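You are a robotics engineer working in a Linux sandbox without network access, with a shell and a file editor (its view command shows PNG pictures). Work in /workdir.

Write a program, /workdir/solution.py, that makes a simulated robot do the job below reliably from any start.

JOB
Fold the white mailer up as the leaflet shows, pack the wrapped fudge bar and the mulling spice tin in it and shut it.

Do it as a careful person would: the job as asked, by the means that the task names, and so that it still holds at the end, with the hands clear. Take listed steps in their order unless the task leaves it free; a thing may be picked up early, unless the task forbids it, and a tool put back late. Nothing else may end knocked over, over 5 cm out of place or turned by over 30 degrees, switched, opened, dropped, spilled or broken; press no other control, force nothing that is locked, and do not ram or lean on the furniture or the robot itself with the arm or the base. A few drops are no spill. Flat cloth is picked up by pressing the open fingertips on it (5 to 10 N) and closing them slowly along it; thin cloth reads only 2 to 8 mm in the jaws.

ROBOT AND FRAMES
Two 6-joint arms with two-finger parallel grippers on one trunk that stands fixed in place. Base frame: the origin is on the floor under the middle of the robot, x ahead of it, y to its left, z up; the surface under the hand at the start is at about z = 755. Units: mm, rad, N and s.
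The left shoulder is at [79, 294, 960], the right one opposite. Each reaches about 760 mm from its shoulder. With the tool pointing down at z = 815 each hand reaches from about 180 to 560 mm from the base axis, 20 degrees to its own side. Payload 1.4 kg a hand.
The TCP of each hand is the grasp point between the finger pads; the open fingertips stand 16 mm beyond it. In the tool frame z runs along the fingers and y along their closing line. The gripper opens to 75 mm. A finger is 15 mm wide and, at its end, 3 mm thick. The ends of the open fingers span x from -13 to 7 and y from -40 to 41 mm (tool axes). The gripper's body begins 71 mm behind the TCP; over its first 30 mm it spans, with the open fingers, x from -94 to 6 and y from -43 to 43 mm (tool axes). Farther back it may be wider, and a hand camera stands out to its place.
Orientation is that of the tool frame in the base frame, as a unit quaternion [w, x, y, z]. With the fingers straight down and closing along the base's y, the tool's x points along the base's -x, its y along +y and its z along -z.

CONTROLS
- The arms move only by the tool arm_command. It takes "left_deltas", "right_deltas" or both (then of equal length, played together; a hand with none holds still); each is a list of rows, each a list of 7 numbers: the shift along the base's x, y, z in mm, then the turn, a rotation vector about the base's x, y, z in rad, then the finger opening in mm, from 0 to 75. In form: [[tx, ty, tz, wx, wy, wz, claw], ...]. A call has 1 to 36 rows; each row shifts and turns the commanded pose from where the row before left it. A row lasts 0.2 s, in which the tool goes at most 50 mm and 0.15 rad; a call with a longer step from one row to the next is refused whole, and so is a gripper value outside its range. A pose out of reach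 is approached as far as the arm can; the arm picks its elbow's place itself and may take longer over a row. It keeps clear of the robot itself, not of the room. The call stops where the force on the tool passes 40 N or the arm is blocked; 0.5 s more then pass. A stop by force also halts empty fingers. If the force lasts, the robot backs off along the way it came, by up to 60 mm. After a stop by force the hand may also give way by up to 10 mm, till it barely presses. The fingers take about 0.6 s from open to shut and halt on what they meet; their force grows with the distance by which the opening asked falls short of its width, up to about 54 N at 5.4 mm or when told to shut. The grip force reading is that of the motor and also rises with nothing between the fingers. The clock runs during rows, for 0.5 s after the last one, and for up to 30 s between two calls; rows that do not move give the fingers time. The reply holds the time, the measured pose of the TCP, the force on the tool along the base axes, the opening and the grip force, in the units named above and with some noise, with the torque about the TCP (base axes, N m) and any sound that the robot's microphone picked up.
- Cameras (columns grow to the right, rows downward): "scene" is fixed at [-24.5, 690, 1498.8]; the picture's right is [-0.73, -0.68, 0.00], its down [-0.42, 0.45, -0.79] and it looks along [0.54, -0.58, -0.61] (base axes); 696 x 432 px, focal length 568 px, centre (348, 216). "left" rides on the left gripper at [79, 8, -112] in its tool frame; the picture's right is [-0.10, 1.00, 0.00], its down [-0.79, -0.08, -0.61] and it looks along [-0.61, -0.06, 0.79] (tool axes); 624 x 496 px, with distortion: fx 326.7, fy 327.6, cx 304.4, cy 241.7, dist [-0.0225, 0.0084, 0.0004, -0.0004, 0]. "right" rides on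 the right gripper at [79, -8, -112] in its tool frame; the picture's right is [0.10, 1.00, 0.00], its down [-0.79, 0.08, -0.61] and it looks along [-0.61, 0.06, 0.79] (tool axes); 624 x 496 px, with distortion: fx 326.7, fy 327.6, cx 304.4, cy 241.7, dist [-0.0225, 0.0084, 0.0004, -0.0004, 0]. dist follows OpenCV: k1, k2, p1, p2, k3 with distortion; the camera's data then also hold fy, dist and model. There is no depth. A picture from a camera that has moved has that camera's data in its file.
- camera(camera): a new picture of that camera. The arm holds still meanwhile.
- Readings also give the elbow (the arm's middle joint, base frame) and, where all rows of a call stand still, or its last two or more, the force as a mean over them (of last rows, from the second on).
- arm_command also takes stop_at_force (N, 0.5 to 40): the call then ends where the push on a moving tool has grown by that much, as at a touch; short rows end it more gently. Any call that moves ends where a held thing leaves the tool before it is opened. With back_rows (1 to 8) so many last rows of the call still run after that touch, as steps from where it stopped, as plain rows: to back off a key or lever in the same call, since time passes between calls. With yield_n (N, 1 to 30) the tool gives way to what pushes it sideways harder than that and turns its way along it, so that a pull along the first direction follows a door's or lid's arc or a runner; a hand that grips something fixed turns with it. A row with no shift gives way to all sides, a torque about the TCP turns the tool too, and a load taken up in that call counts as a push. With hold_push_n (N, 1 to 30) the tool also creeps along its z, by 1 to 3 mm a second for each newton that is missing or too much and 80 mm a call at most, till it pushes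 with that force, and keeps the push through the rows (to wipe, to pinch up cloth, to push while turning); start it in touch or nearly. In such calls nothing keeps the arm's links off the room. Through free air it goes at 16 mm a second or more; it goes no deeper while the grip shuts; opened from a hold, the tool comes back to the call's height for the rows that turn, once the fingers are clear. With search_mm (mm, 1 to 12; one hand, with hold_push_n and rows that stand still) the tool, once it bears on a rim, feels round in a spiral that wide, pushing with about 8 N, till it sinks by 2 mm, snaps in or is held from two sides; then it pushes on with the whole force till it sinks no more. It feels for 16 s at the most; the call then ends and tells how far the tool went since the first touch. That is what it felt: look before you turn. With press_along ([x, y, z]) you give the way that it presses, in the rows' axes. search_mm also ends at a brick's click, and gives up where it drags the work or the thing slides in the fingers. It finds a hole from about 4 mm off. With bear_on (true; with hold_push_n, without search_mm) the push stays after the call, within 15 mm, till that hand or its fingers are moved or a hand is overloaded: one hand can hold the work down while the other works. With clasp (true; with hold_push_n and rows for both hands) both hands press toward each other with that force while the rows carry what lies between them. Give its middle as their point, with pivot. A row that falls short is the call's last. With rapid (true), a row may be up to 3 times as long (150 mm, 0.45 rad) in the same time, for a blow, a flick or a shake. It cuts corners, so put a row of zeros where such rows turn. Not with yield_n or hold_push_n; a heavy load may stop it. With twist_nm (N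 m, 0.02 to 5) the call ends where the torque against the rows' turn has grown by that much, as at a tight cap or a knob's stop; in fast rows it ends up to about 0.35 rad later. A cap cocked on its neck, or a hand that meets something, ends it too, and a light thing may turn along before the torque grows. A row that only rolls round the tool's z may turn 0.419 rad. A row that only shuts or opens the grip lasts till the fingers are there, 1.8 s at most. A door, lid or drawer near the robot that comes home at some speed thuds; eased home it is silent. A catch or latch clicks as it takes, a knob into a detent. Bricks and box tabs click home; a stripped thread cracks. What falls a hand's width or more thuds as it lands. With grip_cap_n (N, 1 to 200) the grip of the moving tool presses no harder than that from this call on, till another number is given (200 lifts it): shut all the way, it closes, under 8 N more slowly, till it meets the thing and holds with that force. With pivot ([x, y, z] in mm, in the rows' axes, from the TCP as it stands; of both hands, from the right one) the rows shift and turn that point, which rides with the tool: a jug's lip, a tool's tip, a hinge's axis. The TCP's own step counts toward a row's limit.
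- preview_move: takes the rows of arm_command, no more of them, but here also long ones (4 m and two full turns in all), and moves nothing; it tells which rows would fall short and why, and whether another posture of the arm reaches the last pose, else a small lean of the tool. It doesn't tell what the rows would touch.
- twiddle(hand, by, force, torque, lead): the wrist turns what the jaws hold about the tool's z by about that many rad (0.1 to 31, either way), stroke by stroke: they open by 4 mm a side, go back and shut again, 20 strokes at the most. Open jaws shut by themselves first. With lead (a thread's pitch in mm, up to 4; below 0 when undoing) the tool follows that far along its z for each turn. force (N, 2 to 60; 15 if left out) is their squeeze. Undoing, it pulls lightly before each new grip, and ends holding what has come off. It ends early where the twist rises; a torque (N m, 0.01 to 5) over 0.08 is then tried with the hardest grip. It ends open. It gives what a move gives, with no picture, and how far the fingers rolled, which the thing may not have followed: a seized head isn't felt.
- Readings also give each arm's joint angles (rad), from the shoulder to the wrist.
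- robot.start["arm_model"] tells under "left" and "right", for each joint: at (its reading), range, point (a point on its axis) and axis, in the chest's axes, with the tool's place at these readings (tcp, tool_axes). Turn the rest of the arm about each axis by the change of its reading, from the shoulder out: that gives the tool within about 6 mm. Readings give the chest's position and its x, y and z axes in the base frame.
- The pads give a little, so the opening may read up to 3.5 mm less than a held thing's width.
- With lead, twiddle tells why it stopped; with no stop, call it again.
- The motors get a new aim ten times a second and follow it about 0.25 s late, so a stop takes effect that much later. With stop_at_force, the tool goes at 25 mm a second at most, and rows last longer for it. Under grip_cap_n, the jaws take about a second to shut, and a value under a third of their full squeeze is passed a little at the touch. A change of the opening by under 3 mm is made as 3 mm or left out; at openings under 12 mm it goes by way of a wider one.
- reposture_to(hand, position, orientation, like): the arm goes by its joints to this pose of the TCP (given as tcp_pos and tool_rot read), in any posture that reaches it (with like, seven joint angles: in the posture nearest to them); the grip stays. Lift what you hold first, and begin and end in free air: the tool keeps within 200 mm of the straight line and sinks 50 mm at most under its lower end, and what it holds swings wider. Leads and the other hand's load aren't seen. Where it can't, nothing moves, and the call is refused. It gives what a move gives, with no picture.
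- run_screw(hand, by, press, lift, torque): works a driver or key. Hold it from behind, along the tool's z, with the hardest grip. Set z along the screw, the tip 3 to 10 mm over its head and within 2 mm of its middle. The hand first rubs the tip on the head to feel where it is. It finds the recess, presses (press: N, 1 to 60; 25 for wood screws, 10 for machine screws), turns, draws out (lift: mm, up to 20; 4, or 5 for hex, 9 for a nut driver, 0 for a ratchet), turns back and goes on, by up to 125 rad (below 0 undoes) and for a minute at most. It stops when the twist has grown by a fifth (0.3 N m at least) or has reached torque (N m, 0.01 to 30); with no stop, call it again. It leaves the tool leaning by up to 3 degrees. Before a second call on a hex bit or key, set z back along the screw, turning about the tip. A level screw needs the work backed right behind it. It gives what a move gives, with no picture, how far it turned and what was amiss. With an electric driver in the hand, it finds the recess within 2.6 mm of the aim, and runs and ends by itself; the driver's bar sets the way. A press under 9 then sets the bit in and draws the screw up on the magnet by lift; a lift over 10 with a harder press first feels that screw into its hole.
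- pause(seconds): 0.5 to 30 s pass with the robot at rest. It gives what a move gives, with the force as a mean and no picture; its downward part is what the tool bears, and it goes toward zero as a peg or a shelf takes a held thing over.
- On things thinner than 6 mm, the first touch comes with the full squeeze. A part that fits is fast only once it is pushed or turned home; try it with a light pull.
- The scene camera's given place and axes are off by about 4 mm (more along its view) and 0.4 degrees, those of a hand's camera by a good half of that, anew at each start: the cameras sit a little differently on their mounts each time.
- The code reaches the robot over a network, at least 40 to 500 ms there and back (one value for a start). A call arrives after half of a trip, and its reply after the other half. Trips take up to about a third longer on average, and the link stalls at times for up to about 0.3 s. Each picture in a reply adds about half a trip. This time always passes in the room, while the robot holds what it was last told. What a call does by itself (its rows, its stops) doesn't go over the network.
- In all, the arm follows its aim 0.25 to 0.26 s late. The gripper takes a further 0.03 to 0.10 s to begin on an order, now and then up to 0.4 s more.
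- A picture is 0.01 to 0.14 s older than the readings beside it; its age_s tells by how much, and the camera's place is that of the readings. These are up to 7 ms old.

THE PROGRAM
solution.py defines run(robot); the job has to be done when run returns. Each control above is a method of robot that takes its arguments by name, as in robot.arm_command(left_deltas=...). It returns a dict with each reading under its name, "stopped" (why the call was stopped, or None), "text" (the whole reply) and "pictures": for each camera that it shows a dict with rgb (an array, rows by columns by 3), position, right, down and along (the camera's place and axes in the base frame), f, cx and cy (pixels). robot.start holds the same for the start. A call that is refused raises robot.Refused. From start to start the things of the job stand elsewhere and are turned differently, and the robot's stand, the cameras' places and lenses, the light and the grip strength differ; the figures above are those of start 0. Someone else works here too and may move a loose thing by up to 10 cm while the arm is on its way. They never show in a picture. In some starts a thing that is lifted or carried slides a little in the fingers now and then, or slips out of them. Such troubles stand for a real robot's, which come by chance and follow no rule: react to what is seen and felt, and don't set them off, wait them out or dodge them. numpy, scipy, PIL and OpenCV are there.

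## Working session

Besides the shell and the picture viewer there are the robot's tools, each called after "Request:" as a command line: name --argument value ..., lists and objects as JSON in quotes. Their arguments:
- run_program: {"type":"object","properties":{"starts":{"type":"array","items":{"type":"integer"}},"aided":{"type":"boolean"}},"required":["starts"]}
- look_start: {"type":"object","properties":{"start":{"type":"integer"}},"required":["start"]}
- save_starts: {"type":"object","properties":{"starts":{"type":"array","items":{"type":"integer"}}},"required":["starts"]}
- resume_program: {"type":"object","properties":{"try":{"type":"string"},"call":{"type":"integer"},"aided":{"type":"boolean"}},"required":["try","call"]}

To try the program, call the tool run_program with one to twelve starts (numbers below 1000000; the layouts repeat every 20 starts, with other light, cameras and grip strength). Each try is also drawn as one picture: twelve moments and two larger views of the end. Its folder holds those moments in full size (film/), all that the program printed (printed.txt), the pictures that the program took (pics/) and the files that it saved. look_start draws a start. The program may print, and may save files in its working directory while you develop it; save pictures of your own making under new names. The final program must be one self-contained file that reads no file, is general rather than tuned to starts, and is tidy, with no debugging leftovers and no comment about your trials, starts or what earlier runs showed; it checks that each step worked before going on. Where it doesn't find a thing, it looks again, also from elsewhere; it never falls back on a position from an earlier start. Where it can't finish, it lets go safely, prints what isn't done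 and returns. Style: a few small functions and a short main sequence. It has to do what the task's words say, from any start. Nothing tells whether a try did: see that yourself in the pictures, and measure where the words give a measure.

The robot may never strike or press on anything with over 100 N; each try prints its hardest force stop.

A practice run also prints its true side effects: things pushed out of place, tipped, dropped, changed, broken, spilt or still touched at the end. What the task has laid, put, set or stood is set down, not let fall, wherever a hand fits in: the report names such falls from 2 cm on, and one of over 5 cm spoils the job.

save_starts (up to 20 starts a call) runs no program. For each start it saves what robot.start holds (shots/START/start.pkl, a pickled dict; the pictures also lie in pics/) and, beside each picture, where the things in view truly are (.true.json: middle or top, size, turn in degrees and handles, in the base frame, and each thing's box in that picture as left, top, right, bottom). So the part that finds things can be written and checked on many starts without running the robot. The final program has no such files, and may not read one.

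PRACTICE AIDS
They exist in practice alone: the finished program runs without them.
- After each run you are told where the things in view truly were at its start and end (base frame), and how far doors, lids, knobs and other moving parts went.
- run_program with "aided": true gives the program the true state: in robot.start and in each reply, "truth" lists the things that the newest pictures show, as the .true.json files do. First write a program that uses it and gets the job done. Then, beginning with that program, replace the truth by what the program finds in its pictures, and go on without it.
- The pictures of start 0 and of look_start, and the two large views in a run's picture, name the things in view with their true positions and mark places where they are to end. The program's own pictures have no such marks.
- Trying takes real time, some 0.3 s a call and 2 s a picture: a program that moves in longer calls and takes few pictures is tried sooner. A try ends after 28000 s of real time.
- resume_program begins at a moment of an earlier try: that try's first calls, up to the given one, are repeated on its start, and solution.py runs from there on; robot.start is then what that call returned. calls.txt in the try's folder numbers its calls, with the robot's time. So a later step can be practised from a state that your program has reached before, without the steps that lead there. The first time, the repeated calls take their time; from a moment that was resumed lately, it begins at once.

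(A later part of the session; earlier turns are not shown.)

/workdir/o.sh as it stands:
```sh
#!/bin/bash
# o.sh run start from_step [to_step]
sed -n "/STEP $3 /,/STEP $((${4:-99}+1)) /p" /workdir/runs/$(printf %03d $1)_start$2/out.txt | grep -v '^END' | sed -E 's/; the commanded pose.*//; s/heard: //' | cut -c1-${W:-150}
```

```bash
cd /workdir; wc -l src/*.py; cat src/c_steps.py
```

```text
  596 src/a_base.py
  235 src/b_bench.py
  716 src/c_steps.py
 1547 total


# ---------------------------------------------------------------- holding the mailer

@contextmanager
def leaning(b, s, pose, force, grip):
    """Keep a hand pressed down on the mailer meanwhile."""
    b.go(s, At(shift(z=50) @ pose, grip=grip), shift(z=7) @ pose)
    b.go(s, pose, At(pose, down(force)), step=5)
    require(np.linalg.norm(b.trail(s)) < 25, f'the {SIDES[s]} hand has slipped off the mailer')
    yield
    pose = b.aim(s)
    b.go(s, pose, shift(z=70) @ pose)
    park(b, s)


@contextmanager
def holding_front(b, s):
    """Grip the front wall, set it upright, bring the mailer to the work place by it and keep it down there."""
    def grip_at(angle):
        return panel_poses({'front': angle})['front'] @ rigid(ry(-90), (-98, s * 41, 1.5)) @ hand(s, (0, 0, 0), -90, 45)
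    pose = grip_at(b.angles['front'])
    b.go(s, At(shift(-12, s * 70, 100) @ pose, grip=32), withdrawn(pose, 50), pose)
    b.grip(s, 0)
    require(b.arms[s].width > 0.7, 'the front wall is not between the fingers')
    b.mailer, b.angles['front'] = WORK_PLACE, 88
    b.go(s, grip_at(88), step=8)
    b.settle(s)
    b.go(s, At(grip_at(88), down(8)))
    yield
    pose = b.aim(s)
    b.go(s, pose, *[At(pose, grip=30)] * 4, withdrawn(pose, 50), shift(-12, s * 70, 100) @ pose)
    park(b, s)


@contextmanager
def holding_lid(b, s, force):
    """Grip the raised lid from the side, set the back wall upright by it and keep it pressed down."""
    def grip_at(angles):
        return panel_poses(angles)['lid'] @ rigid(ry(90), (150, s * 62, 1.5)) @ hand(s, (0, 0, 0), -90, 72)
    pose = grip_at(b.angles)
    b.go(s, hand(s, (20, 230, 160), -90, 55), At(withdrawn(pose, 110), grip=34), pose)
    b.grip(s, 0, rows=4)
    require(b.arms[s].width > 0.7, 'the lid is not between the fingers')
    b.angles.update(back=89, lid=0)
    b.go(s, At(grip_at(b.angles), down(force)), step=8)
    yield
    pose = b.aim(s)
    b.go(s, pose, *[At(pose, grip=34)] * 4, withdrawn(pose, 110))
    park(b, s)


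def short_of_leaflet(b, x, y, beyond):
    """A place for the mailer that lies only so far beyond its first one, behind which the leaflet stands."""
    return shift(min(x, b.first_place[0, 3] + beyond), y, TABLE)


def drag(b, goal, loose={}):
    """Slide the blank to a place on the table, with both hands pressed on its side flaps."""
    poses = {s: hand(s, (-15, 170, 3), -90, 22) for s in SIDES}
    for _ in range(5):
        b.move({s: [At(shift(z=60) @ pose, grip=0)] for s, pose in poses.items()}, step=45)
        b.approach(LEFT, shift(z=60) @ poses[LEFT], loose)
        way = inv(b.mailer) @ goal
        if np.linalg.norm(way[:3, 3]) < 12 and abs(yaw_of(way)) < 4:
            return
        ends = {s: blend(np.eye(4), way, 1.35) @ pose for s, pose in poses.items()}
        pushes = {s: down(6) + 2.7 * unit((ends[s] - poses[s])[:3, 3]) for s in SIDES}
        b.move({s: [shift(z=7) @ pose] for s, pose in poses.items()})
        b.move({s: [pose, At(pose, down(6)), At(pose, pushes[s]), At(ends[s], pushes[s]), At(ends[s], down(3))]
                for s, pose in poses.items()}, step=12)
        b.move({s: [end, shift(z=30) @ end] for s, end in ends.items()})
        b.mailer = goal
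    raise Stuck('the mailer does not slide')


# ---------------------------------------------------------------- front and back walls

def spring(angle, rest):
    """The torque (N mm) with which the crease of the front or back wall resists."""
    return 6 * np.clip(angle - rest, 0, 0.3 * angle + 12)


def peel(b, name, crease, out, length, behind, yaw, pitch, force):
    """Bend a flat panel up a little: one fingertip leans behind its crease, the other hooks its edge, the hand tips."""
    out, width = vec(*out, 0), length + behind
    wide = min(75, width + 9)

    def at(angle, span, grip=None, force=0, lever=1, height=0):
        R = turn(angle * np.cross(out, (0, 0, 1)))
        middle = vec(*crease, CARD + height) - behind * out + R @ out * span / 2
        return At(rigid(R, middle) @ hand(LEFT, (0, 0, 0), yaw, pitch), down(force), grip,
                  np.cross(down(force), lever * R @ out * span / 2))
    b.approach(LEFT, at(-4, wide, wide, height=40))
    b.go(LEFT, at(-4, wide, height=8))
    b.settle(LEFT)
    b.go(LEFT, at(-4, wide), at(-4, wide, force=4, lever=0), at(-4, wide, force=force, lever=0.4), step=4)
    b.go(LEFT, *[at(-4, width, length - 6, force, 0.4)] * 7, grip_cap_n=12)
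    for angles in ((4, 12, 20), (29, 38)):
        b.go(LEFT, *[at(a, width - 1 - a / 10, force=force) for a in angles])
    b.wait(4)
    b.go(LEFT, at(30, width - 6, wide, 5), at(23, wide, force=1), at(19, wide, height=8), grip_cap_n=FREE_GRIP)
    b.go(LEFT, shift(*4 * out[:2], 40) @ b.aim(LEFT))
    b.angles[name] = 16


def from_side(x, y, z):
    """The left hand laid over to its side, so that its fingers can reach in under a panel."""
    return hand(LEFT, (x, y, z), roll=-52)


def raise_lid(b):
    """Get a fingertip under the lid, by way of its left wing, and swing it up so that the back wall stays half up."""
    def under(angle, rest=0, y=None):
        radius, R = np.interp(angle, (10, 55, 85), (112, 105, 95)), ry(-angle)
        y = y or np.interp(angle, (10, 70), (82, 72))
        force = (spring(angle, rest) + 30 * R[0, 0]) / radius * R[:, 2] + (0, -1.5 * max(0, 1 - angle / 80), 0)
        return At(from_side(*(R @ (radius, y, -2) + (54, 0, 4))), force)
    survey(b, LEFT, {'back': (0, 70)})
    if b.angles['back'] < 25:
        drag(b, short_of_leaflet(b, 312, 30, 22))
        park(b, RIGHT)
        if b.angles['left wing'] < 10:
            peel(b, 'left wing', (176, 77.3), (0, 1), 53.7, 12, 0, 20, 22)
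        b.go(LEFT, At(hand(LEFT, (170, 150, 70), 0, 10, -25), grip=0))
        with leaning(b, RIGHT, hand(RIGHT, (-10, 30, 3), -80, 35), 15, 0):
            b.approach(LEFT, from_side(170, 160, 35), {'left wing': (0, 45)})
            require(b.angles['left wing'] >= 10, 'the left wing stays flat')
            b.go(LEFT, from_side(170, 142, 9))
            b.settle(LEFT)
            b.go(LEFT, from_side(170, 130, 5), At(from_side(168, 84, 5), (0, -2, 0)), step=6)
            b.go(LEFT, *[under(a) for a in range(5, 97, 7)], step=8)
            b.wait(8)
            b.go(LEFT, *[under(a, 50, 78) for a in range(85, 40, -10)], *[under(33, y=y).pose for y in (100, 180)],
                 step=12)
            b.go(LEFT, hand(LEFT, (60, 220, 110), -45, 15, -25))
        b.angles['back'] = 45
        survey(b, LEFT, {'back': (0, 70), 'left wing': (0, 45)})
    require(b.angles['back'] >= 25, 'the lid stays flat')


def ears_of(wall):
    """A wall's ears get bent back a little as it is folded."""
    return {part(s, wall + ' ear'): (-18, 3) for s in SIDES}


def fold_front(b):
    """Push the front wall up and far enough over that it springs back to upright."""
    def at(angle, rest, gap=0, lift=0):
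        over, torque = np.interp(angle, (80, 100), (0, 1)), 0.75 * spring(angle, rest)
        (x, y, z), _ = on_panel('front', (-116, -55, 0), {'front': angle})
        edge, on_edge = vec(x - 1 - gap, y, max(3, z + lift - 12)), min(5, torque / 62 / np.sin(np.radians(angle)))
        face, normal = on_panel('front', (-104, -55, -2), {'front': angle})
        pose = rigid(ry(np.interp(angle, (20, 100), (-25, -10))), edge + over * (face - edge))
        force = (1 - over) * vec(on_edge, 0, 0) + over * normal * torque / 50
        return At(pose @ hand(LEFT, (0, 0, 0), -90, 28), force, 0)
    loose = {'front': (0, 100), 'back': (20, 70)}
    survey(b, LEFT, loose)
    if b.angles['front'] < 10:
        drag(b, shift(x=12) @ WORK_PLACE, {'back': (20, 70)})
        park(b, RIGHT)
        peel(b, 'front', (-54, 50), (-1, 0), 62, 6, -90, 10, 18)
        survey(b, LEFT, loose)
    rest = b.angles['front']
    require(rest >= 10, 'the front wall stays flat')
    if rest < 74:
        b.go(LEFT, at(rest, rest, 12, 60))
        with leaning(b, RIGHT, hand(RIGHT, (-10, 160, 3), -90, 38), 22, 75):
            b.go(LEFT, at(rest, rest, 12, 20))
            b.settle(LEFT)
            b.go(LEFT, at(rest, rest, 12), step=4)
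            for angles in np.split(np.linspace(rest, 135, 16), 4):
                b.go(LEFT, *[at(a, rest) for a in angles], step=6)
            b.go(LEFT, At(at(150, rest).pose, (3, 0, -12)))
            b.wait(10)
            b.go(LEFT, at(135, 85), at(120, 85), at(100, 85), at(85, 85, 5), at(75, 85, 10, 60), step=10)
            park(b, LEFT)
        b.angles.update({'front': 87, **dict.fromkeys(ears_of('front'), -8)})
        survey(b, LEFT, {**loose, **ears_of('front')})
    require(b.angles['front'] >= 74, 'the front wall does not stand')


def push_back_wall(b):
    """Push the back wall over by the lid, far enough that it springs back to upright."""
    def at(angle, rest, y=70):
        radius, torque = np.interp(angle, (90, 125), (90, 80)), 0.75 * spring(angle, rest)
        angles, rub = {'back': angle, 'lid': torque * (1 - 61 / radius) / 5.4}, np.interp(angle, (70, 95), (0.35, 0))
        point, normal = on_panel('lid', (54 + radius, y, -2.5), angles)
        return At(from_side(*point), torque / radius * (normal - rub * ry(90) @ normal))
    rest = b.angles['back']
    drag(b, short_of_leaflet(b, 382, 0, 92))
    park(b, LEFT, RIGHT)
    with leaning(b, RIGHT, hand(RIGHT, (5, 178, 3), -90, 38), 22, 75):
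        b.go(LEFT, At(hand(LEFT, (60, 200, 100), -45, 15, -25), grip=0), *[from_side(116, y, 22) for y in (172, 78)])
        for angles in np.split(np.linspace(rest - 3, 132, 12), 4):
            b.go(LEFT, *[at(a, rest) for a in angles], step=8)
            b.wait(2)
        b.go(LEFT, At(at(149, rest).pose, (-3, 0, -12)))
        b.wait(10)
        b.go(LEFT, *[at(a, 85) for a in (135, 120, 110, 100, 85, 68)], step=10)
        b.go(LEFT, at(68, 85, 190), hand(LEFT, (40, 230, 110), -45, 15, -25))
    b.angles.update({'back': 86, **dict.fromkeys(ears_of('back'), -8)})


def fold_back(b):
    """The side walls only lock if the back wall stays all but upright, so it gets a second push if it needs one."""
    loose = {'front': (55, 100), 'back': (20, 100)}
    survey(b, LEFT, loose)
    for _ in range(2):
        if b.angles['back'] < 85:
            push_back_wall(b)
            survey(b, LEFT, {**loose, **ears_of('back')}, ({}, {'back': 50}))
    require(b.angles['back'] >= 80, 'the back wall does not stand')


# ---------------------------------------------------------------- ears and side walls

WALLS = {'front': (55, 100), 'back': (55, 100)}
ENDS = {-1: 'front', 1: 'back'}


def flatten_wing(b):
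    """Twist the left wing, by which the lid was lifted, back out of the hand's way."""
    def at(angle, **others):
        wing = panel_poses({**b.angles, **others, 'left wing': angle})['left wing']
        return wing @ rigid(ry(90), (172, 103.3, 1.5)) @ hand(LEFT, (0, 0, 0), -90, 40)
    pose = at(b.angles['left wing'])
    b.go(LEFT, At(withdrawn(pose, 60), grip=40), pose)
    b.grip(LEFT, 0, 20)
    b.go(LEFT, at(-14, back=88, lid=0), step=8)
    b.wait(3)
    pose = at(0, back=88, lid=0)
    b.go(LEFT, pose, *[At(pose, grip=40)] * 3, withdrawn(pose, 60), grip_cap_n=FREE_GRIP)
    b.angles['left wing'] = 0


def push_ear(b, s, end):
    """Push an ear in with the shut fingers, far enough that it springs back to square."""
    name = part(s, ENDS[end] + ' ear')

    def at(angle, rest, gap=0):
        lever = np.interp(angle, (0, 45), (43, 34))
        height, pitch = np.interp(angle, (10, 60), (84 + 4 * end, 80)), np.interp(angle, (10, 60), (52 + 5 * end, 43))
        point, normal = on_panel(name, (end * height, s * (85.3 + lever), -gap), {**b.angles, name: angle})
        point += (end * np.interp(angle, (0, 60, 110, 160), (9, 2, 0, -2.5)),
                  s * np.interp(angle, (0, 60, 120, 160), (0, 5, 5, 1)), max(0, height - 52 - point[2]))
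        pose = shift(*point) @ hand(s, (0, 0, 0), -90, pitch, 10 + 15 * end)
        return At(pose, normal * np.clip(1.4 * (angle - rest), 0, 25 + angle / 4) / lever)
    rest = b.angles[name]
    pose = at(rest, rest, 9).pose
    b.go(s, At(hand(s, (0, 200, 90), -90, 35), grip=0), shift(0, s * 50, 35) @ pose, shift(0, s * 35, 5) @ pose, pose)
    b.settle(s)
    for angles in np.split(np.linspace(rest, 145 + 4 * end, 15), 3):
        b.go(s, *[at(a, rest) for a in angles], step=8)
    b.wait(8)
    b.go(s, *[at(a, 95) for a in (135, 120, 100, 80)], step=8)
    b.go(s, shift(0, s * 70, 25) @ b.aim(s))
    b.angles[name] = 89


def fold_ear(b, s, end):
    """The other hand keeps the ear's wall upright meanwhile."""
    name = part(s, ENDS[end] + ' ear')

    def measure(loose={}):
        view = survey(b, s, {**WALLS, **loose})
        b.angles[name] = ear_angle(view, b.mailer, b.angles, name)
    survey(b, -s, WALLS)
    with holding_lid(b, -s, 7) if end > 0 else holding_front(b, -s):
        measure({part(s, 'wing'): (-5, 40)})
        if s == LEFT and b.angles['left wing'] > 10:
            flatten_wing(b)
            measure()
        if b.angles[name] < 78:
            push_ear(b, s, end)
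            measure()
    require(b.angles[name] >= 78, f'the {name} does not stay in')


def side_wall(s, outer=90, top=82, inner=98):
    """The angles of a side wall's three creases; locked, unless others are given."""
    return {part(s, 'outer'): outer, part(s, 'top'): top, part(s, 'inner'): inner}


def roll_side(b, s):
    """Lift a side flap and roll it over the ears; the other hand tips the mailer to let a finger under it.
    A flap that has sprung half open is taken between the open fingers instead."""
    def at(total):
        outer = min(90, total * np.interp(total, (0, 120), (0.8, 0.75)))
        angles = side_wall(s, outer, (total - outer) / 2, (total - outer) / 2)
        lever = np.interp(total, (60, 120, 180, 270), (48, 45, 42, 40))
        depth = np.interp(total, (0, 180, 240), (2.5, 2, 0))
        (x, y, z), normal = on_panel(part(s, 'inner'), (0, s * (155.6 + lever), -depth), angles)
        grip = np.interp(total, (125, 160, 200, 235, 270), (0, 72, 72, 48, 12))
        pitch, roll = np.interp(total, (10, 70), (0, 30)), np.interp(total, (20, 100, 180), (-52, -38, 0))
        force = normal * np.interp(total, (0, 30, 120, 200, 270), (0, 0.8, 1.5, 2.5, 0))
        return At(hand(s, (x, s * y, max(z, 6)), 0, pitch, roll) @ shift(y=s * grip / 2), force, grip)
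    if b.angles[part(s, 'outer')] < 25:
        holder = b.aim(-s)
        b.go(s, At(hand(s, (0, 255, 70), roll=-52), grip=0), hand(s, (0, 245, 10), roll=-52))
        b.settle(s)
        b.go(-s, holder, about(vec(0, -s * 88, 0), rx(s * 9)) @ holder, step=6)
        b.go(s, hand(s, (0, 203, 8), roll=-52), at(15).pose, step=10)
        b.go(-s, holder, At(holder, down(8)), step=6)
        for totals in (range(25, 170, 10), range(170, 250, 10)):
            b.go(s, *map(at, totals), step=10)
    else:
        b.go(s, At(hand(s, (0, 160, 130), 0, 30, -40), grip=75), hand(s, (0, 140, 58), 0, 30, -40))
< truncated lines 313-386 >
... TABLE), b.last_seen[item]))
    for place in places:
        pose = look_on_table(b, item, *place)
        if pose is not None:
            b.last_seen[item] = pose
            return pose
    raise Stuck(f'the {item.name} is not in sight')


def draw_nearer(b, item, pose):
    """Slide the item, which lies at a pose in the room, toward the shoulder under the fingertips."""
    s = item.side
    x, y, _ = pose[:3, 3] - b.arms[s].points[0]
    top = inv(b.mailer) @ rigid(rz(np.degrees(np.arctan2(y, x))), (*pose[:2, 3], TABLE + item.size[2]))

    def at(x, z, force=0):
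        return At(top @ hand(LEFT, (x, 0, z), 0, 40), force * (top[:3, :3] @ (-0.4, 0, -1)), 14)
    b.go(s, at(-60, 60), at(-5, 10))
    b.settle(s)
    b.go(s, at(-5, 0), at(-5, 0, 3), at(-85, 0, 3), at(-85, 0), step=6)
    b.go(s, at(-95, 60))


def find(b, item):
    """The item's pose in the room, once it lies where the hand can take it."""
    for _ in range(3):
        pose = search(b, item)
        if easiest_way(b, item.side, level(pose), 10) is not None:
            return pose
        draw_nearer(b, item, pose)
    raise Stuck(f'the {item.name} lies out of reach')


def cramped(pose):
    """Whether the folded mailer would be in the way of a hand's camera, in taking an item at a pose in the room."""
    x, y, _ = apply(inv(WORK_PLACE) @ pose, (-155, 0, 0))
    return x < 110 and abs(y) < 175


def hovering(pose, height):
    """The fingertips' pose over an item, from which the hand's camera sees it."""
    return shift(z=height) @ pose @ shift(x=-0.3 * height) @ GRASP


def easiest_way(b, s, pose, margin=0):
    """How to turn and lean the hand, to take an item at a pose in the room: as upright as leaves the arm some play.
    Gives None if it is out of reach, or would be if it lay farther off by the margin."""
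    arm = b.arms[s]
    pose = shift(*margin * unit(pose[:2, 3] - arm.points[0, :2])) @ pose

    def ease(way):
        path = [blend(arm.tool(arm.q) @ TIP, hovering(pose @ way, 70), f) for f in np.linspace(0.2, 1, 5)]
        joints = [arm.q]
        try:
            for tips in path + [pose @ way @ GRASP, shift(z=75) @ pose @ way @ GRASP]:
                joints.append(arm.joints_for(tips, joints[-1]))
        except Stuck:
            return 0
        play = np.degrees(np.min([joints[-3:] - arm.limits[:, 0], arm.limits[:, 1] - joints[-3:]]))
        return (play > 4) * (10 + min(play, 14) + play / 100 - way[2, 3] - 6 * cramped(pose @ way))
    way = max((rigid(rz(yaw) @ rx(lean), (0, 0, abs(lean) / 2)) for yaw in (0, 180) for lean in (0, 6, -6)), key=ease)
    return way if ease(way) else None


def pick(b, item, pose):
    """Home in on the item, seen at a pose in the room, and grip it softly. Gives its pose in the mailer's frame."""
    s, width = item.side, item.size[1]
    way, pose, height = easiest_way(b, s, level(pose)), inv(b.mailer) @ level(pose), 70
    require(way is not None, f'the {item.name} lies out of reach')
    for _ in range(6):
        b.go(s, At(hovering(pose @ way, height), grip=75))
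        b.settle(s)
        seen = spot(b.look(s), item, b.mailer @ pose, 50)
        require(seen is not None, f'the {item.name} is not where it was seen')
        seen = inv(b.mailer) @ level(seen)
        seen = min(seen, seen @ rigid(rz(180)), key=lambda turned: abs(yaw_of(inv(pose) @ turned)))
        steady, pose = distance(seen, pose) < 8 and abs(yaw_of(inv(pose) @ seen)) < 8, seen
        if steady and height < 70:
            break
        height = 28 if steady else 70
    tips = pose @ way @ GRASP
    b.go(s, At(tips, grip=width + 16), At(tips, down(2)), step=6)
    b.go(s, *[At(tips, down(1), width + 8)] * 2)
    b.grip(s, 0, 5, rows=6)
    require(holds(b, item), f'the {item.name} is not between the fingers')
    return pose @ way


def holds(b, item):
    return abs(b.arms[item.side].width - item.size[1]) < 5


def set_down(b, item, tips):
    """Lower the item till it rests, with the fingertips at that pose, let go of it and lift the hand."""
    s = item.side
    b.go(s, shift(z=5) @ tips, At(tips, down(2)), step=6)
    b.go(s, *[At(tips, grip=item.size[1] + 7)] * 4, grip_cap_n=FREE_GRIP)
    b.go(s, shift(z=25) @ tips, shift(z=100) @ tips @ shift(x=15), step=12)


def clear_work_place(b, item):
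    """If the item lies where the mailer and the hands will need room, swing it outward, just above the table."""
    s, pose = item.side, find(b, item)
    x, y = corners(item, pose)
    if np.any((x < 490) & (s * y < 285)) or cramped(pose @ easiest_way(b, s, level(pose))):
        pose, shoulder = pick(b, item, pose), b.arms[s].points[0]
        x, y, _ = (b.mailer @ pose)[:3, 3]
        goal = inv(b.mailer) @ about(shoulder, rz(np.degrees((s * 360 - y) / (x - shoulder[0])))) @ b.mailer @ pose
        b.go(s, shift(z=10) @ pose @ GRASP, shift(z=10) @ goal @ GRASP, step=15)
        kept = holds(b, item)
        set_down(b, item, goal @ GRASP)
        require(kept, f'the {item.name} has slipped')
        b.last_seen[item] = b.mailer @ goal
    park(b, s)


def hold_on_item(b, item, view):
    """The fingertips' pose in the frame of the item that they carry, as the picture shows it."""
    require(holds(b, item), f'the {item.name} has slipped')
    tips = b.mailer @ b.tips(item.side)
    seen = spot(view, item, tips @ inv(GRASP), 25, vec(3, 3, 5, 2, 10, 3))
    if seen is None:
        return GRASP
    hold = inv(seen) @ tips
    return min(hold, rigid(rz(180)) @ hold, key=lambda turned: np.linalg.norm(turn_of(turned @ inv(GRASP))))


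def carry_in(b, item, pose):
    """Carry the item from its pose to its place in the mailer; if the mailer is lost from sight, put it back."""
    s, goal, origin = item.side, shift(3, item.side * 30, CARD), b.mailer @ pose
    beside = shift(-25, s * 240, 95) @ GRASP
    b.go(s, shift(z=20) @ pose @ GRASP, shift(z=75) @ pose @ GRASP, beside, shift(x=-25, z=90) @ goal @ GRASP, step=25)
    try:
        hold = hold_on_item(b, item, b.approach(s, shift(z=75) @ goal @ GRASP, PLAY))
    except Stuck:
        if holds(b, item):
            b.go(s, beside, shift(z=75) @ inv(b.mailer) @ origin @ GRASP, step=25)
            set_down(b, item, inv(b.mailer) @ origin @ GRASP)
        raise
    b.go(s, shift(z=40) @ goal @ hold, step=10)
    b.settle(s)
    set_down(b, item, goal @ hold)
    park(b, s)


def pack(b, item):
    survey(b, item.side)
    pose, in_place = look_inside(b, item)
    if not in_place:
        carry_in(b, item, pick(b, item, find(b, item) if pose is None else pose))
        require(look_inside(b, item)[1], f'the {item.name} does not lie in its place')


# ---------------------------------------------------------------- shutting the lid

def bend_flap(b):
    """The right hand holds the lid while the left pushes the tuck flap over."""
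    def at(angle, force, gap=0):
        point, normal = on_panel('flap', (267, 35, -gap), {'back': 89, 'flap': angle})
        return At(hand(LEFT, point, -90, 58), force * normal, 0)
    rest = b.angles['flap']
    with holding_lid(b, RIGHT, 0):
        lid = b.aim(RIGHT)
        behind = at(0, 0, 20).pose
        b.go(LEFT, At(hand(LEFT, (60, 170, 230), -90, 55), grip=0), withdrawn(behind, 50), behind, at(rest, 0, 8))
        b.settle(LEFT)
        path = [at(a, np.interp(a - rest, (0, 30, 100), (0, 2, 3.5)), 1.5) for a in np.linspace(rest, 135, 20)]
        b.steer({LEFT: (path, (1, 0, 1)), RIGHT: ([At(lid, -at.force * (1, 0, 0)) for at in path], (1, 0, 0))})
        b.wait(6)
        b.move({LEFT: [at(115, 2.5), at(95, 1), at(75, 0), at(65, 0, 5)], RIGHT: [lid] * 2}, step=8)
        b.go(LEFT, shift(0, 130, 15) @ b.aim(LEFT))
        park(b, LEFT)
    b.angles['flap'] = 78


def fold_flap(b):
    loose = {'lid': (-12, 20), 'flap': (-25, 100)}
    survey(b, LEFT, loose)
    if b.angles['flap'] < 62:
        bend_flap(b)
        survey(b, LEFT, loose)
    require(b.angles['flap'] >= 62, 'the tuck flap does not stay bent')


def fold_wing(b, s):
    """Push a wing in by its edge, then pinch it flat against the lid, so that it springs back to square."""
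    name = part(s, 'wing')

    def front_tip(x, y, yaw=-90, grip=50):
        return At(hand(s, (x, y, 105), yaw, 75) @ shift(y=s * grip / 2), grip=grip)

    def at(angle, rest):
        load = np.interp(angle, (60, 105), (3.5, 0)) * (rest < 90)
        (x, y, _), normal = on_panel(name, (157, s * 114.3, 0), {'back': 89.5 + load, 'lid': load, name: angle})
        force = normal * np.interp(angle - rest, (0, 30, 110, 140), (0, 1.8, 2.5, 0))
        return front_tip(x, s * y, grip=np.interp(angle, (120, 150), (66, 58)) - x)._replace(force=force)
    loose = {'lid': (-12, 20), name: (-10, 115)}
    survey(b, -s)
    with holding_front(b, -s):
        survey(b, s, loose)
        b.go(s, At(hand(s, (30, 220, 140), -90, 55), grip=50), front_tip(80, 170, -75), front_tip(80, 104, -75))
        b.settle(s)
        b.go(s, front_tip(50, 104, -75), front_tip(7, 101, -75)._replace(force=(-3.2, 0, 0)), step=5)
        for angles in np.split(np.linspace(70, 158, 10), 2):
            b.go(s, *[at(a, 0) for a in angles], step=8)
        b.wait(6)
        b.go(s, *[at(a, 93) for a in (140, 120, 100, 85)], step=8)
        b.go(s, shift(y=s * 80) @ b.aim(s))
        park(b, s)
    b.angles[name] = 92
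    survey(b, s, loose)
    require(b.angles[name] >= 85, f'the {name} does not stay in')


def astride(front, rear):
    """The left hand's pose and opening that put its fingertips on two points."""
    across = rear - front
    return hand(LEFT, (front + rear) / 2, -90, 25, np.degrees(np.arctan2(across[2], across[0]))), np.linalg.norm(across)


def push_lid(lid, force, grip, slope=0, lever=69, gap=0):
    """The rear fingertip on the back of the lid."""
    point, normal = on_panel('lid', (115 + lever, 0, -gap), {'back': 89.5, 'lid': lid})
    return At(astride(point - ry(-slope) @ (grip, 0, 0), point)[0], force * normal, grip)


def pinch_lid(lid, flap, rest, gap=0):
    """One fingertip on the lid and one on its flap, with the force that keeps both bent from their angles at rest."""
    angles = {'back': 89.5, 'lid': lid, 'flap': flap}
    (front, on_flap), (rear, on_lid) = on_panel('flap', (251, 0, -gap), angles), on_panel('lid', (184, 0, 0), angles)
    flap_force, torque = 3.8 * (flap - rest['flap']) / 31, 35 + 3.9 * (lid - rest['lid'])
    lid_force = max(0.2, (torque - flap_force * (31 + 105 * np.cos(np.radians(flap)))) / 69)
    pose, grip = astride(front, rear)
    return At(pose, lid_force * on_lid + flap_force * on_flap, grip)


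def bend_lid(b):
    """Push the lid well over, so that it stays a third shut and the fingers can get astride it and its flap."""
    rest = b.angles['lid']
    start = push_lid(rest, 0, 0, lever=88, gap=10)
    b.go(LEFT, At(shift(0, 110, 70) @ start.pose, grip=0), shift(z=55) @ start.pose)
    b.settle(LEFT)
    b.go(LEFT, start, step=10)
    path = [push_lid(a, np.interp(a - rest, (0, 20, 50), (0, 1.6, 2.6)), 0, 0, 88, 1.5)
            for a in np.linspace(rest, 57, 12)]
    b.steer({LEFT: (path, (1, 0, 1))}, 3)
    b.wait(8)
    b.go(LEFT, push_lid(45, 1, 0, 0, 88), push_lid(30, 0, 0, 0, 88, 5), step=8)
    b.go(LEFT, shift(z=50) @ b.aim(LEFT))
    b.angles['lid'] = 33


def tuck_flap(b):
    """With the lid half down, bend the flap under and steer it in behind the front wall. Gives the fingers' opening."""
    rest = b.angles
    start, lid = push_lid(rest['lid'], 0, 74, -10, 72, 4), np.clip(rest['lid'] + 8, 47, 51)
    b.go(LEFT, At(shift(0, 60, 70) @ start.pose, grip=74), shift(z=45) @ start.pose)
    b.settle(LEFT)
    b.go(LEFT, start, push_lid(lid, np.clip((lid - rest['lid']) / 12, 0, 1), 74, -9), step=6)
    path = [pinch_lid(lid, rest['flap'], rest, gap) for gap in (9, 4)]
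    path += [pinch_lid(lid, flap, rest) for flap in np.linspace(rest['flap'] + 6, 116, 6)]
    path += [pinch_lid(a, 116, rest) for a in (*np.linspace(lid + 2, 68, 7), 68)]
    b.steer({LEFT: (path, (1, 0, 1.5))}, 4)
    return path[-1].grip


def press_lid(b, grip):
    """Let go of the flap, which has entered, and press the lid home with the rear fingertip."""
    stages = (70, 4, 26), (72, 4, 18), (74, 4, 11), (77, 4, 5), (80, 4, 0), (85, 5, -2), (91, 8, -4)
    b.go(LEFT, *[push_lid(lid, force, grip + 3.1 * k, slope) for k, (lid, force, slope) in enumerate(stages)], step=6)
    b.wait(5)
    b.go(LEFT, b.aim(LEFT), shift(z=50) @ b.aim(LEFT))
    park(b, LEFT)


def shut_lid(b):
    """The right hand leans on the side wall, clear of the wing that slides in past it."""
    rim = hand(RIGHT, (0, 84.5, 64), -90, 61)
    loose = {'lid': (-12, 92), 'flap': (50, 120)}
    survey(b, LEFT, loose, ({}, {'lid': 10, 'flap': 78}))
    if b.angles['lid'] < 82:
        b.go(RIGHT, At(shift(0, -60, 50) @ rim, grip=64))
        b.approach(RIGHT, hand(RIGHT, (0, 105, 94), -90, 52))
        b.go(RIGHT, shift(0, -8, 30) @ rim)
        b.settle(RIGHT)
        with leaning(b, RIGHT, rim, 17, 64):
            survey(b, LEFT, loose)
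            if b.angles['lid'] < 25:
                bend_lid(b)
                survey(b, LEFT, {**loose, 'lid': (-12, 65)})
            require(b.angles['lid'] >= 25, 'the lid does not bend')
            press_lid(b, tuck_flap(b))
    for s in SIDES:
        survey(b, s, {'lid': (20, 92)}, ({'back': 90, 'lid': 91, 'flap': 88}, {'lid': 52, 'flap': 65}))
        require(b.angles['lid'] >= 82, 'the lid does not stay shut')


# ---------------------------------------------------------------- the job

STEPS = (('find the mailer', find_mailer),
         ('find the fudge bar', partial(clear_work_place, item=FUDGE)),
         ('find the spice tin', partial(clear_work_place, item=TIN)),
         ('raise the lid', raise_lid),
         ('fold the front wall up', fold_front),
         ('fold the back wall up', fold_back),
         *[(f'fold the {SIDES[s]} {ENDS[end]} ear in', partial(fold_ear, s=s, end=end)) for end in ENDS for s in SIDES],
         ('lock the left side wall', partial(lock_side, s=LEFT)),
         ('lock the right side wall', partial(lock_side, s=RIGHT)),
         ('pack the fudge bar', partial(pack, item=FUDGE)),
         ('pack the spice tin', partial(pack, item=TIN)),
         ('fold the tuck flap', fold_flap),
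         ('fold the left wing', partial(fold_wing, s=LEFT)),
         ('fold the right wing', partial(fold_wing, s=RIGHT)),
         ('shut the lid', shut_lid))


def attempt(b, step, tries=4):
    """Do a step, which checks its own result. After a failure let go and begin it anew."""
    for _ in range(tries):
        try:
            step(b)
            return True
        except (Stuck, b.robot.Refused) as trouble:
            print('Trouble:', trouble)
            let_go(b)
    return False


def run(robot):
    b = Bench(robot)
    for k, (_, step) in enumerate(STEPS):
        if not attempt(b, step):
            print('Not done:', '; '.join(what for what, _ in STEPS[k:]))
            return
    print('The mailer is folded, packed and shut.')
```

```bash
cd /workdir; sed -n 286,390p src/c_steps.py
```

```text
    """Lift a side flap and roll it over the ears; the other hand tips the mailer to let a finger under it.
    A flap that has sprung half open is taken between the open fingers instead."""
    def at(total):
        outer = min(90, total * np.interp(total, (0, 120), (0.8, 0.75)))
        angles = side_wall(s, outer, (total - outer) / 2, (total - outer) / 2)
        lever = np.interp(total, (60, 120, 180, 270), (48, 45, 42, 40))
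        depth = np.interp(total, (0, 180, 240), (2.5, 2, 0))
        (x, y, z), normal = on_panel(part(s, 'inner'), (0, s * (155.6 + lever), -depth), angles)
        grip = np.interp(total, (125, 160, 200, 235, 270), (0, 72, 72, 48, 12))
        pitch, roll = np.interp(total, (10, 70), (0, 30)), np.interp(total, (20, 100, 180), (-52, -38, 0))
        force = normal * np.interp(total, (0, 30, 120, 200, 270), (0, 0.8, 1.5, 2.5, 0))
        return At(hand(s, (x, s * y, max(z, 6)), 0, pitch, roll) @ shift(y=s * grip / 2), force, grip)
    if b.angles[part(s, 'outer')] < 25:
        holder = b.aim(-s)
        b.go(s, At(hand(s, (0, 255, 70), roll=-52), grip=0), hand(s, (0, 245, 10), roll=-52))
        b.settle(s)
        b.go(-s, holder, about(vec(0, -s * 88, 0), rx(s * 9)) @ holder, step=6)
        b.go(s, hand(s, (0, 203, 8), roll=-52), at(15).pose, step=10)
        b.go(-s, holder, At(holder, down(8)), step=6)
        for totals in (range(25, 170, 10), range(170, 250, 10)):
            b.go(s, *map(at, totals), step=10)
    else:
        b.go(s, At(hand(s, (0, 160, 130), 0, 30, -40), grip=75), hand(s, (0, 140, 58), 0, 30, -40))
        b.go(s, hand(s, (0, 62, 58), 0, 30, -40), *[at(total) for total in (210, 220, 230, 240)], step=8)
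    b.angles.update(side_wall(s, 51, 45, 66))


def seat_tabs(b, s):
    """Squeeze the double wall shut while lifting it, then stroke it down till both its tabs have clicked home."""
    def at(z, y=85.3, force=0, grip=None):
        return At(hand(s, (0, y, z), 0, 30), down(force), grip)
    b.go(s, at(32, 82, grip=30), at(36, 84, grip=22), step=2)
    for squeeze in (5, 8, 4, 10, 6):
        b.go(s, *[at(36, grip=15)] * 2, at(41), *[at(43, grip=0)] * 3, step=2, grip_cap_n=FREE_GRIP)
        if b.arms[s].width < 6.5:
            break
        b.go(s, *[at(40)] * 3, grip_cap_n=squeeze)
        b.go(s, at(26, force=4 + 1.5 * squeeze), step=2)
        if b.clicks >= 2:
            break
    b.go(s, *[at(28, grip=30)] * 4, at(100), hand(s, (-30, 130, 150), -40, 30), grip_cap_n=FREE_GRIP)


def lock_side(b, s):
    """A side wall is locked once both its tabs have been heard to click."""
    loose, shapes = {**WALLS, part(s, 'outer'): (0, 92)}, (side_wall(s, 0, 0, 0), side_wall(s, 51, 45, 66))
    if b.clicks < 2:
        survey(b, -s, WALLS)
        if b.angles['back'] < 83:
            with holding_lid(b, -s, 7):
                b.wait(2)
            survey(b, -s, WALLS)
        with holding_front(b, -s):
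            survey(b, s, loose, shapes)
            roll_side(b, s)
            seat_tabs(b, s)
    require(b.clicks >= 2, f'the {SIDES[s]} side wall does not lock')
    b.angles.update({**side_wall(s), part(s, 'front ear'): 90, part(s, 'back ear'): 90}, front=88, back=89)
    b.clicks = 0


# ---------------------------------------------------------------- packing

PLAY = {'front': (87, 90), 'lid': (-3, 4)}


def level(pose):
    return rigid(rz(yaw_of(pose)), pose[:3, 3])


def corners(item, pose):
    return apply(pose, [(i * item.size[0] / 2, j * item.size[1] / 2, 0) for i in SIDES for j in SIDES])[:, :2].T


def look_inside(b, item):
    """The item's pose in the room if it lies in the mailer, and whether it leaves room for the rest there."""
    s = item.side
    view = b.approach(s, At(hand(s, (-20, 70, 130), -90, 15), grip=75), PLAY)
    pose = spot(view, item, b.mailer @ shift(z=CARD), 60)
    park(b, s)
    if pose is None:
        return None, False
    x, y = corners(item, inv(b.mailer) @ pose)
    return pose, x.min() > -49 and x.max() < 58 and (s * y).min() > -1 and (s * y).max() < 75


def look_on_table(b, item, x, y):
    s = item.side
    b.go(s, At(inv(b.mailer) @ hand(s, (x, y, TABLE + 180), pitch=10), grip=0), step=45)
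    return spot(b.look(s), item, shift(x + 60, s * y, TABLE), 230)


def search(b, item):
    """The item's pose in the room. Look near where it was last seen first, then from the other places."""
    places = [(450, 330), (350, 330), (280, 260), (440, 440)]
    if item in b.last_seen:
        places.sort(key=lambda place: distance(shift(place[0] + 40, item.side * place[1], TABLE), b.last_seen[item]))
    for place in places:
        pose = look_on_table(b, item, *place)
        if pose is not None:
            b.last_seen[item] = pose
            return pose
    raise Stuck(f'the {item.name} is not in sight')
```

```bash
cd /workdir; ./o.sh 70 162 10 11 | cut -c1-260 | head -120
```

```text
STEP 10 lock the left side wall call 236 t515 real1314
 #41 238 lock_side:1164 R 0.84 0.84 M377,-2,-0 d-0,-0 err10,11,1 h2 front=86/88 back=86/86
 #42 245 lock_side:1170 L 0.73 0.73 0.60 0.62 0.73 0.73 0.65 0.63 M382,2,0 d-3,2 err8,11,0 h4 front=87/88 back=83/85 LO=1
  STOP 249 roll_side:1134 stopped in row 3 (left hand): the force on the tool passed its limit at 40 N (the readings
Trouble: stopped in row 3 (left hand): the force on the tool passed its limit at 40 N (the readings are from after the stop)
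 #43 257 lock_side:1164 R 0.82 0.82 0.81 0.82 M387,-5,-1 d5,-6 err11,10,0 h1 front=87/88 back=84/85
 #44 264 lock_side:1170 L 0.67 0.66 0.56 0.61 0.67 0.66 0.57 0.62 M382,1,-1 d-3,1 err6,11,0 h4 front=88/88 back=82/84 LO=1
  STOP 273 seat_tabs:1148 stopped in row 5 (left hand): the held thing left the tool
  TEXT 281 seat_tabs:1154 click, click
STEP 11 lock the right side wall call 284 t616 real1668
 #45 286 lock_side:1164 L 0.67 0.67 0.67 0.67 M387,3,0 d5,2 err13,11,0 h1 front=85/88 back=89/88
 #46 293 lock_side:1170 R 0.77 0.78 0.69 0.69 0.77 0.78 0.40 0.46 M385,-4,-0 d0,-4 err11,8,1 h3 front=87/88 back=87/88 RO=1
  STOP 303 seat_tabs:1150 stopped in row 7 (left hand): the force on the tool passed its limit at 40 N (the readings
Trouble: stopped in row 7 (left hand): the force on the tool passed its limit at 40 N (the readings are from after the stop)
 #47 311 lock_side:1164 L 0.25 0.35 0.77 0.77 M357,-6,0 d-28,-2 err9,11,0 h1 front=87/88 back=87/88
 #48 313 lock_side:1164 L 0.75 0.74 0.74 0.74 M357,-8,-0 d-0,-2 err9,9,-0 h1 front=86/88 back=87/88
 #49 321 lock_side:1170 R 0.52 0.60 0.70 0.71 0.37 0.48 0.70 0.70 M379,-1,0 d-6,-1 err9,7,0 h3 front=89/89 back=87/88 RO=46
  STOP 327 seat_tabs:1154 stopped in row 7 (right hand): the held thing left the tool
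  STOP 332 seat_tabs:1154 stopped in row 8 (right hand): the held thing left the tool
  STOP 345 holding_front:863 stopped in row 11 (right hand): the held thing left the tool
Trouble: the right side wall does not lock
 #50 354 lock_side:1164 L 0.12 0.11 0.15 0.20 0.66 0.66 M383,58,21 d5,59 err9,13,0 h-1 front=91/91 back=88/88 RI!66/21
 #51 356 lock_side:1164 L 0.67 0.67 0.67 0.67 M385,57,22 d1,-1 err11,12,1 h0 front=90/91 back=88/88 RT!45/27 RI!66/21
 #52 363 lock_side:1170 R 0.65 0.67 0.55 0.70 0.66 0.67 0.43 0.41 M382,1,0 d-3,1 err8,11,1 h6 front=87/91 back=88/88 RO=24 RI!66/21
Trouble: the right side wall does not lock
 #53 382 lock_side:1164 L 0.66 0.65 0.66 0.65 M383,2,-0 d1,1 err10,11,-0 h1 front=89/90 back=88/88 RO!51/30 RI!66/28
 #54 390 lock_side:1170 R 0.53 0.67 0.54 0.68 0.28 0.39 0.39 0.39 M382,-1,0 d-3,-1 err9,10,1 h7 front=86/90 back=87/88 RO=25 RI!66/28
  STOP 393 roll_side:1134 stopped in row 4 (right hand): the force on the tool passed its limit at 40 N (the reading
Trouble: stopped in row 4 (right hand): the force on the tool passed its limit at 40 N (the readings are from after the stop)
```

```bash
cd /workdir; cat src/b_bench.py
```

```text
# ---------------------------------------------------------------- moving and looking

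WORK_PLACE = shift(385, 0, TABLE)
FREE_GRIP = 200


class At(NamedTuple):
    """A waypoint: the fingertips' pose, the force that they exert, their opening and their torque (N mm)."""
    pose: np.ndarray
    force: tuple = (0, 0, 0)
    grip: float = None
    torque: tuple = (0, 0, 0)


class Bench:
    """Both arms, and what is known of the mailer: its place in the room and the angles of its creases."""

    def __init__(self, robot):
        self.robot = robot
        self.arms = {s: Arm(s, robot.start) for s in SIDES}
        self.mailer = self.first_place = WORK_PLACE
        self.angles = dict.fromkeys(PANELS, 0.0)
        self.last_seen = {}
        self.clicks = 0

    def tips(self, s):
        return inv(self.mailer) @ self.arms[s].tool(self.arms[s].q) @ TIP

    def aim(self, s):
        return inv(self.mailer) @ self.arms[s].tool(self.arms[s].wanted) @ TIP

    def trail(self, s):
        return (self.aim(s) - self.tips(s))[:3, 3]

    def within_reach(self, s, pose):
        """A pose to look from, drawn as far toward the arm's shoulder as it has to be."""
        for _ in range(10):
            with suppress(Stuck):
                self.arms[s].joints_for(shift(12, -s * 12) @ self.mailer @ pose, self.arms[s].q)
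                break
            pose = shift(-10, s * 12) @ pose
        return pose

    def go(self, s, *path, **options):
        self.move({s: path}, **options)

    def move(self, paths, step=30, **options):
        """Take the hands through their waypoints (or bare poses) together, by at most step in a row."""
        aims = {s: [(self.mailer @ self.aim(s), self.arms[s].push, self.arms[s].grip)] for s in paths}
        for k in range(max(map(len, paths.values()))):
            legs = {s: (aims[s][-1], self.in_room(path[k], aims[s][-1][2]) if k < len(path) else aims[s][-1])
                    for s, path in paths.items()}
            n = max(row_count(*leg, step) for leg in legs.values())
            for s, ((A, a, _), (B, b, grip)) in legs.items():
                aims[s] += [(blend(A, B, f), a + f * (b - a), grip) for f in np.arange(1, n + 1) / n]
        self.play({s: rows[1:] for s, rows in aims.items()}, **options)

    def steer(self, paths, limit=5):
        """Take the hands through their waypoints two at a time, and push the harder the more they are held back.
        paths maps a hand to its waypoints and to the axes along which it makes up for that."""
        extra = {s: np.zeros(3) for s in paths}
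        for k in range(0, len(paths[LEFT][0]), 2):
            self.move({s: [at._replace(force=at.force + extra[s]) for at in path[k:k + 2]]
                       for s, (path, _) in paths.items()}, step=6)
            for s, (_, axes) in paths.items():
                extra[s] = np.clip(extra[s] + 0.2 * self.trail(s) * axes, -limit, limit)

    def in_room(self, at, grip):
        at = at if isinstance(at, At) else At(at)
        push = vec(at.force, at.torque) @ self.mailer[:3, :3].T
        return self.mailer @ at.pose, push, grip if at.grip is None else at.grip

    def play(self, aims, **options):
        """Send the aims as rows. Card that gives way between the fingers stops both arms early: go on from there."""
        arms = {s: copy.copy(self.arms[s]) for s in aims}
        rows = {arm.name + '_deltas': [arm.row(*aim) for aim in aims[s][:36]] for s, arm in arms.items()}
        reply = self.robot.arm_command(**rows, **options)
        self.arms.update(arms)
        self.hear(reply)
        stop, done = reply['stopped'], 36
        idle = {s: [(self.mailer @ self.aim(s), arm.push, arm.grip)] for s, arm in self.arms.items() if s not in aims}
        for s, arm in self.arms.items():
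            if stop or s in aims and 'out of reach' in reply['text']:
                arm.restart()
        if stop:
            require('left the tool' in stop, stop)
            if idle:
                self.play(idle)
            done = min(int(re.search(r'row (\d+)', stop)[1]), max(map(len, aims.values())) - 1)
        rest = {s: rows[done:] for s, rows in aims.items()}
        if all(rest.values()):
            self.play(rest, **options)

    def hear(self, reply):
        for arm in self.arms.values():
            arm.read(reply)
        self.clicks += sum(sounds.count('click') for sounds in re.findall(r'heard: (.*)', reply['text']))

    def grip(self, s, width, cap=FREE_GRIP, rows=3):
        """Open or shut the fingers where they are."""
        self.play({s: [(self.mailer @ self.aim(s), self.arms[s].push, width)] * rows}, grip_cap_n=cap)

    def wait(self, seconds):
        self.hear(self.robot.pause(seconds=seconds))

    def settle(self, s):
        """In free air, make up for what is left of the joints' friction."""
        for _ in range(2):
            if np.linalg.norm(self.trail(s)) > 1.2:
                self.arms[s].learn_lag()
                self.go(s, self.aim(s))

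    def look(self, camera):
        """A picture from a hand's camera, or with camera None from the fixed one; the hands are masked in it."""
        name = SIDES.get(camera, 'scene')
        view = View(self.robot.camera(camera=name)['pictures'][name])
        if camera:
            arm = self.arms[camera]
            arm.q = arm.solve(view.pose @ inv(CAMERA_MOUNT[camera]), arm.q)
            view.pose = arm.tool(arm.q) @ arm.mount
        for s, arm in self.arms.items():
            for hull in arm.hand_parts():
                view.hide(apply(inv(view.pose), hull), 5 if s == camera else 8)
        return view

    def sight(self, s, loose, shapes=({},)):
        """Measure the mailer's place and its loose creases (name: low, high) with a hand's camera; gives the picture.
        Each of the shapes tells angles that it may have in place of the known ones."""
        view, arm = self.look(s), self.arms[s]
        camera, angles = locate(view, self.mailer, [{**self.angles, **shape} for shape in shapes], loose)
        seen, tips = view.pose @ inv(camera), (self.mailer @ self.tips(s))[:3, 3]
        R = rz(yaw_of(seen))
        x, y, z = tips - R @ apply(inv(seen), tips)
        self.mailer, self.angles, arm.bias = rigid(R, (x, y, TABLE)), angles, arm.bias + (0, 0, TABLE - z)
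        view.pose = self.mailer @ camera
        return view

    def approach(self, s, at, loose={}, shapes=({},)):
        """Go to a waypoint and look from there, once more if the mailer turns out to lie elsewhere."""
        for _ in range(3):
            expected = self.mailer
            self.go(s, at)
            view = self.sight(s, loose, shapes)
            if distance(self.mailer, expected) < 15:
                return view
        raise Stuck('the mailer does not stay in place')


def row_count(start, end, step):
    (A, a, _), (B, b, _) = start, end
    needs = distance(A, B) / step, np.linalg.norm(turn_of(B @ inv(A))) / 6.3, np.linalg.norm(b[0] - a[0]) / 3
    return int(np.ceil(max(*needs, 0.5)))


def outlook(b, s):
    """A hand's place of rest: clear of the mailer however it is folded, and with all of it in view."""
    if b.angles[part(s, 'outer')] > 80:
        return At(hand(s, (-10, 150, 190), -90, 30), grip=0)
    return At(b.within_reach(s, hand(s, (-10, 215, 205), -90, 17)), grip=75)


def park(b, *hands):
    b.move({s: [outlook(b, s)] for s in hands}, step=45)


def survey(b, s, loose={}, shapes=({},)):
    """Look at the mailer from the hand's place of rest, and if that fails from nearer the robot."""
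    try:
        return b.approach(s, outlook(b, s), loose, shapes)
    except Stuck:
        view = b.approach(s, At(hand(s, (-70, 140, 200), -65, 15), grip=75), loose, shapes)
        park(b, s)
        return view


def let_go(b):
    """Open both hands a little, draw them back the way they point and park them."""
    for s in sorted(SIDES, key=lambda s: b.arms[s].push[0, 2], reverse=True):
        with suppress(Stuck, b.robot.Refused):
            pose = b.tips(s)
            if pose[2, 3] < 170:
                b.go(s, *[At(pose, grip=min(75, b.arms[s].width + 12))] * 3, grip_cap_n=FREE_GRIP)
                b.go(s, withdrawn(pose, 70), step=10)
        with suppress(Stuck, b.robot.Refused):
            park(b, s)


# ---------------------------------------------------------------- finding the mailer

def calibrate(b, sightings):
    """Fit the arms' errors and the mailer's place to camera poses seen against the blank; gives the typical miss."""
    guess = b.mailer

    def misses(x):
        b.mailer, out = shift(*30 * x[18:20]) @ guess @ rigid(rz(30 * x[20])), [x]
        for arm, errors in zip(b.arms.values(), x[:18].reshape(2, 9)):
            arm.offsets, arm.bias = errors[:6] * JOINT_ERROR, errors[6:] * 7
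        for s, q, camera in sightings:
            told, seen = b.arms[s].tool(q) @ TIP, b.mailer @ camera @ inv(b.arms[s].mount) @ TIP
            out += [(seen - told)[:3, 3], turn_of(seen @ inv(told)) / 0.35]
        return np.concatenate(out)
    x = least_squares(misses, np.zeros(21), loss='soft_l1', f_scale=1.5).x
    return np.sqrt(np.mean(misses(x)[21:] ** 2))


def sight_blank(b, s, pose, first):
    """The joint readings at a pose over the flat blank, and the camera's true pose there."""
    b.go(s, At(b.within_reach(s, pose), grip=75), step=45)
    b.settle(s)
    view, arm = b.look(s), b.arms[s]
    if first:
        arm.mount = fit_mount(view, arm)
    return s, arm.q, locate(view, b.mailer, [b.angles], {}, doubt=3)[0]


def find_mailer(b):
    """Find the flat blank, and learn from views of it how far the arms' readings are off."""
    for camera in (None, LEFT, RIGHT):
        view = b.look(camera)
        support, pose = search_place(view, inv(WORK_PLACE) @ view.pose, b.angles, 200)
        if support > 60:
            break
    require(support > 60, 'the flat mailer is not in sight')
    b.mailer = b.first_place = view.pose @ inv(pose)
    park(b, LEFT, RIGHT)
    sightings = []
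    for s in SIDES:
        poses = (hand(s, (-50, 40, 95), -25, 12), hand(s, (40, 60, 50), -20, 10, -25), hand(s, (0, 110, 70), -80, 15),
                 hand(s, (-20, 150, 60), -90, 30))
        for pose in poses:
            sightings.append(sight_blank(b, s, pose, pose is poses[0]))
            require(calibrate(b, sightings) < 3, 'the views of the mailer do not agree')
        park(b, s)
```

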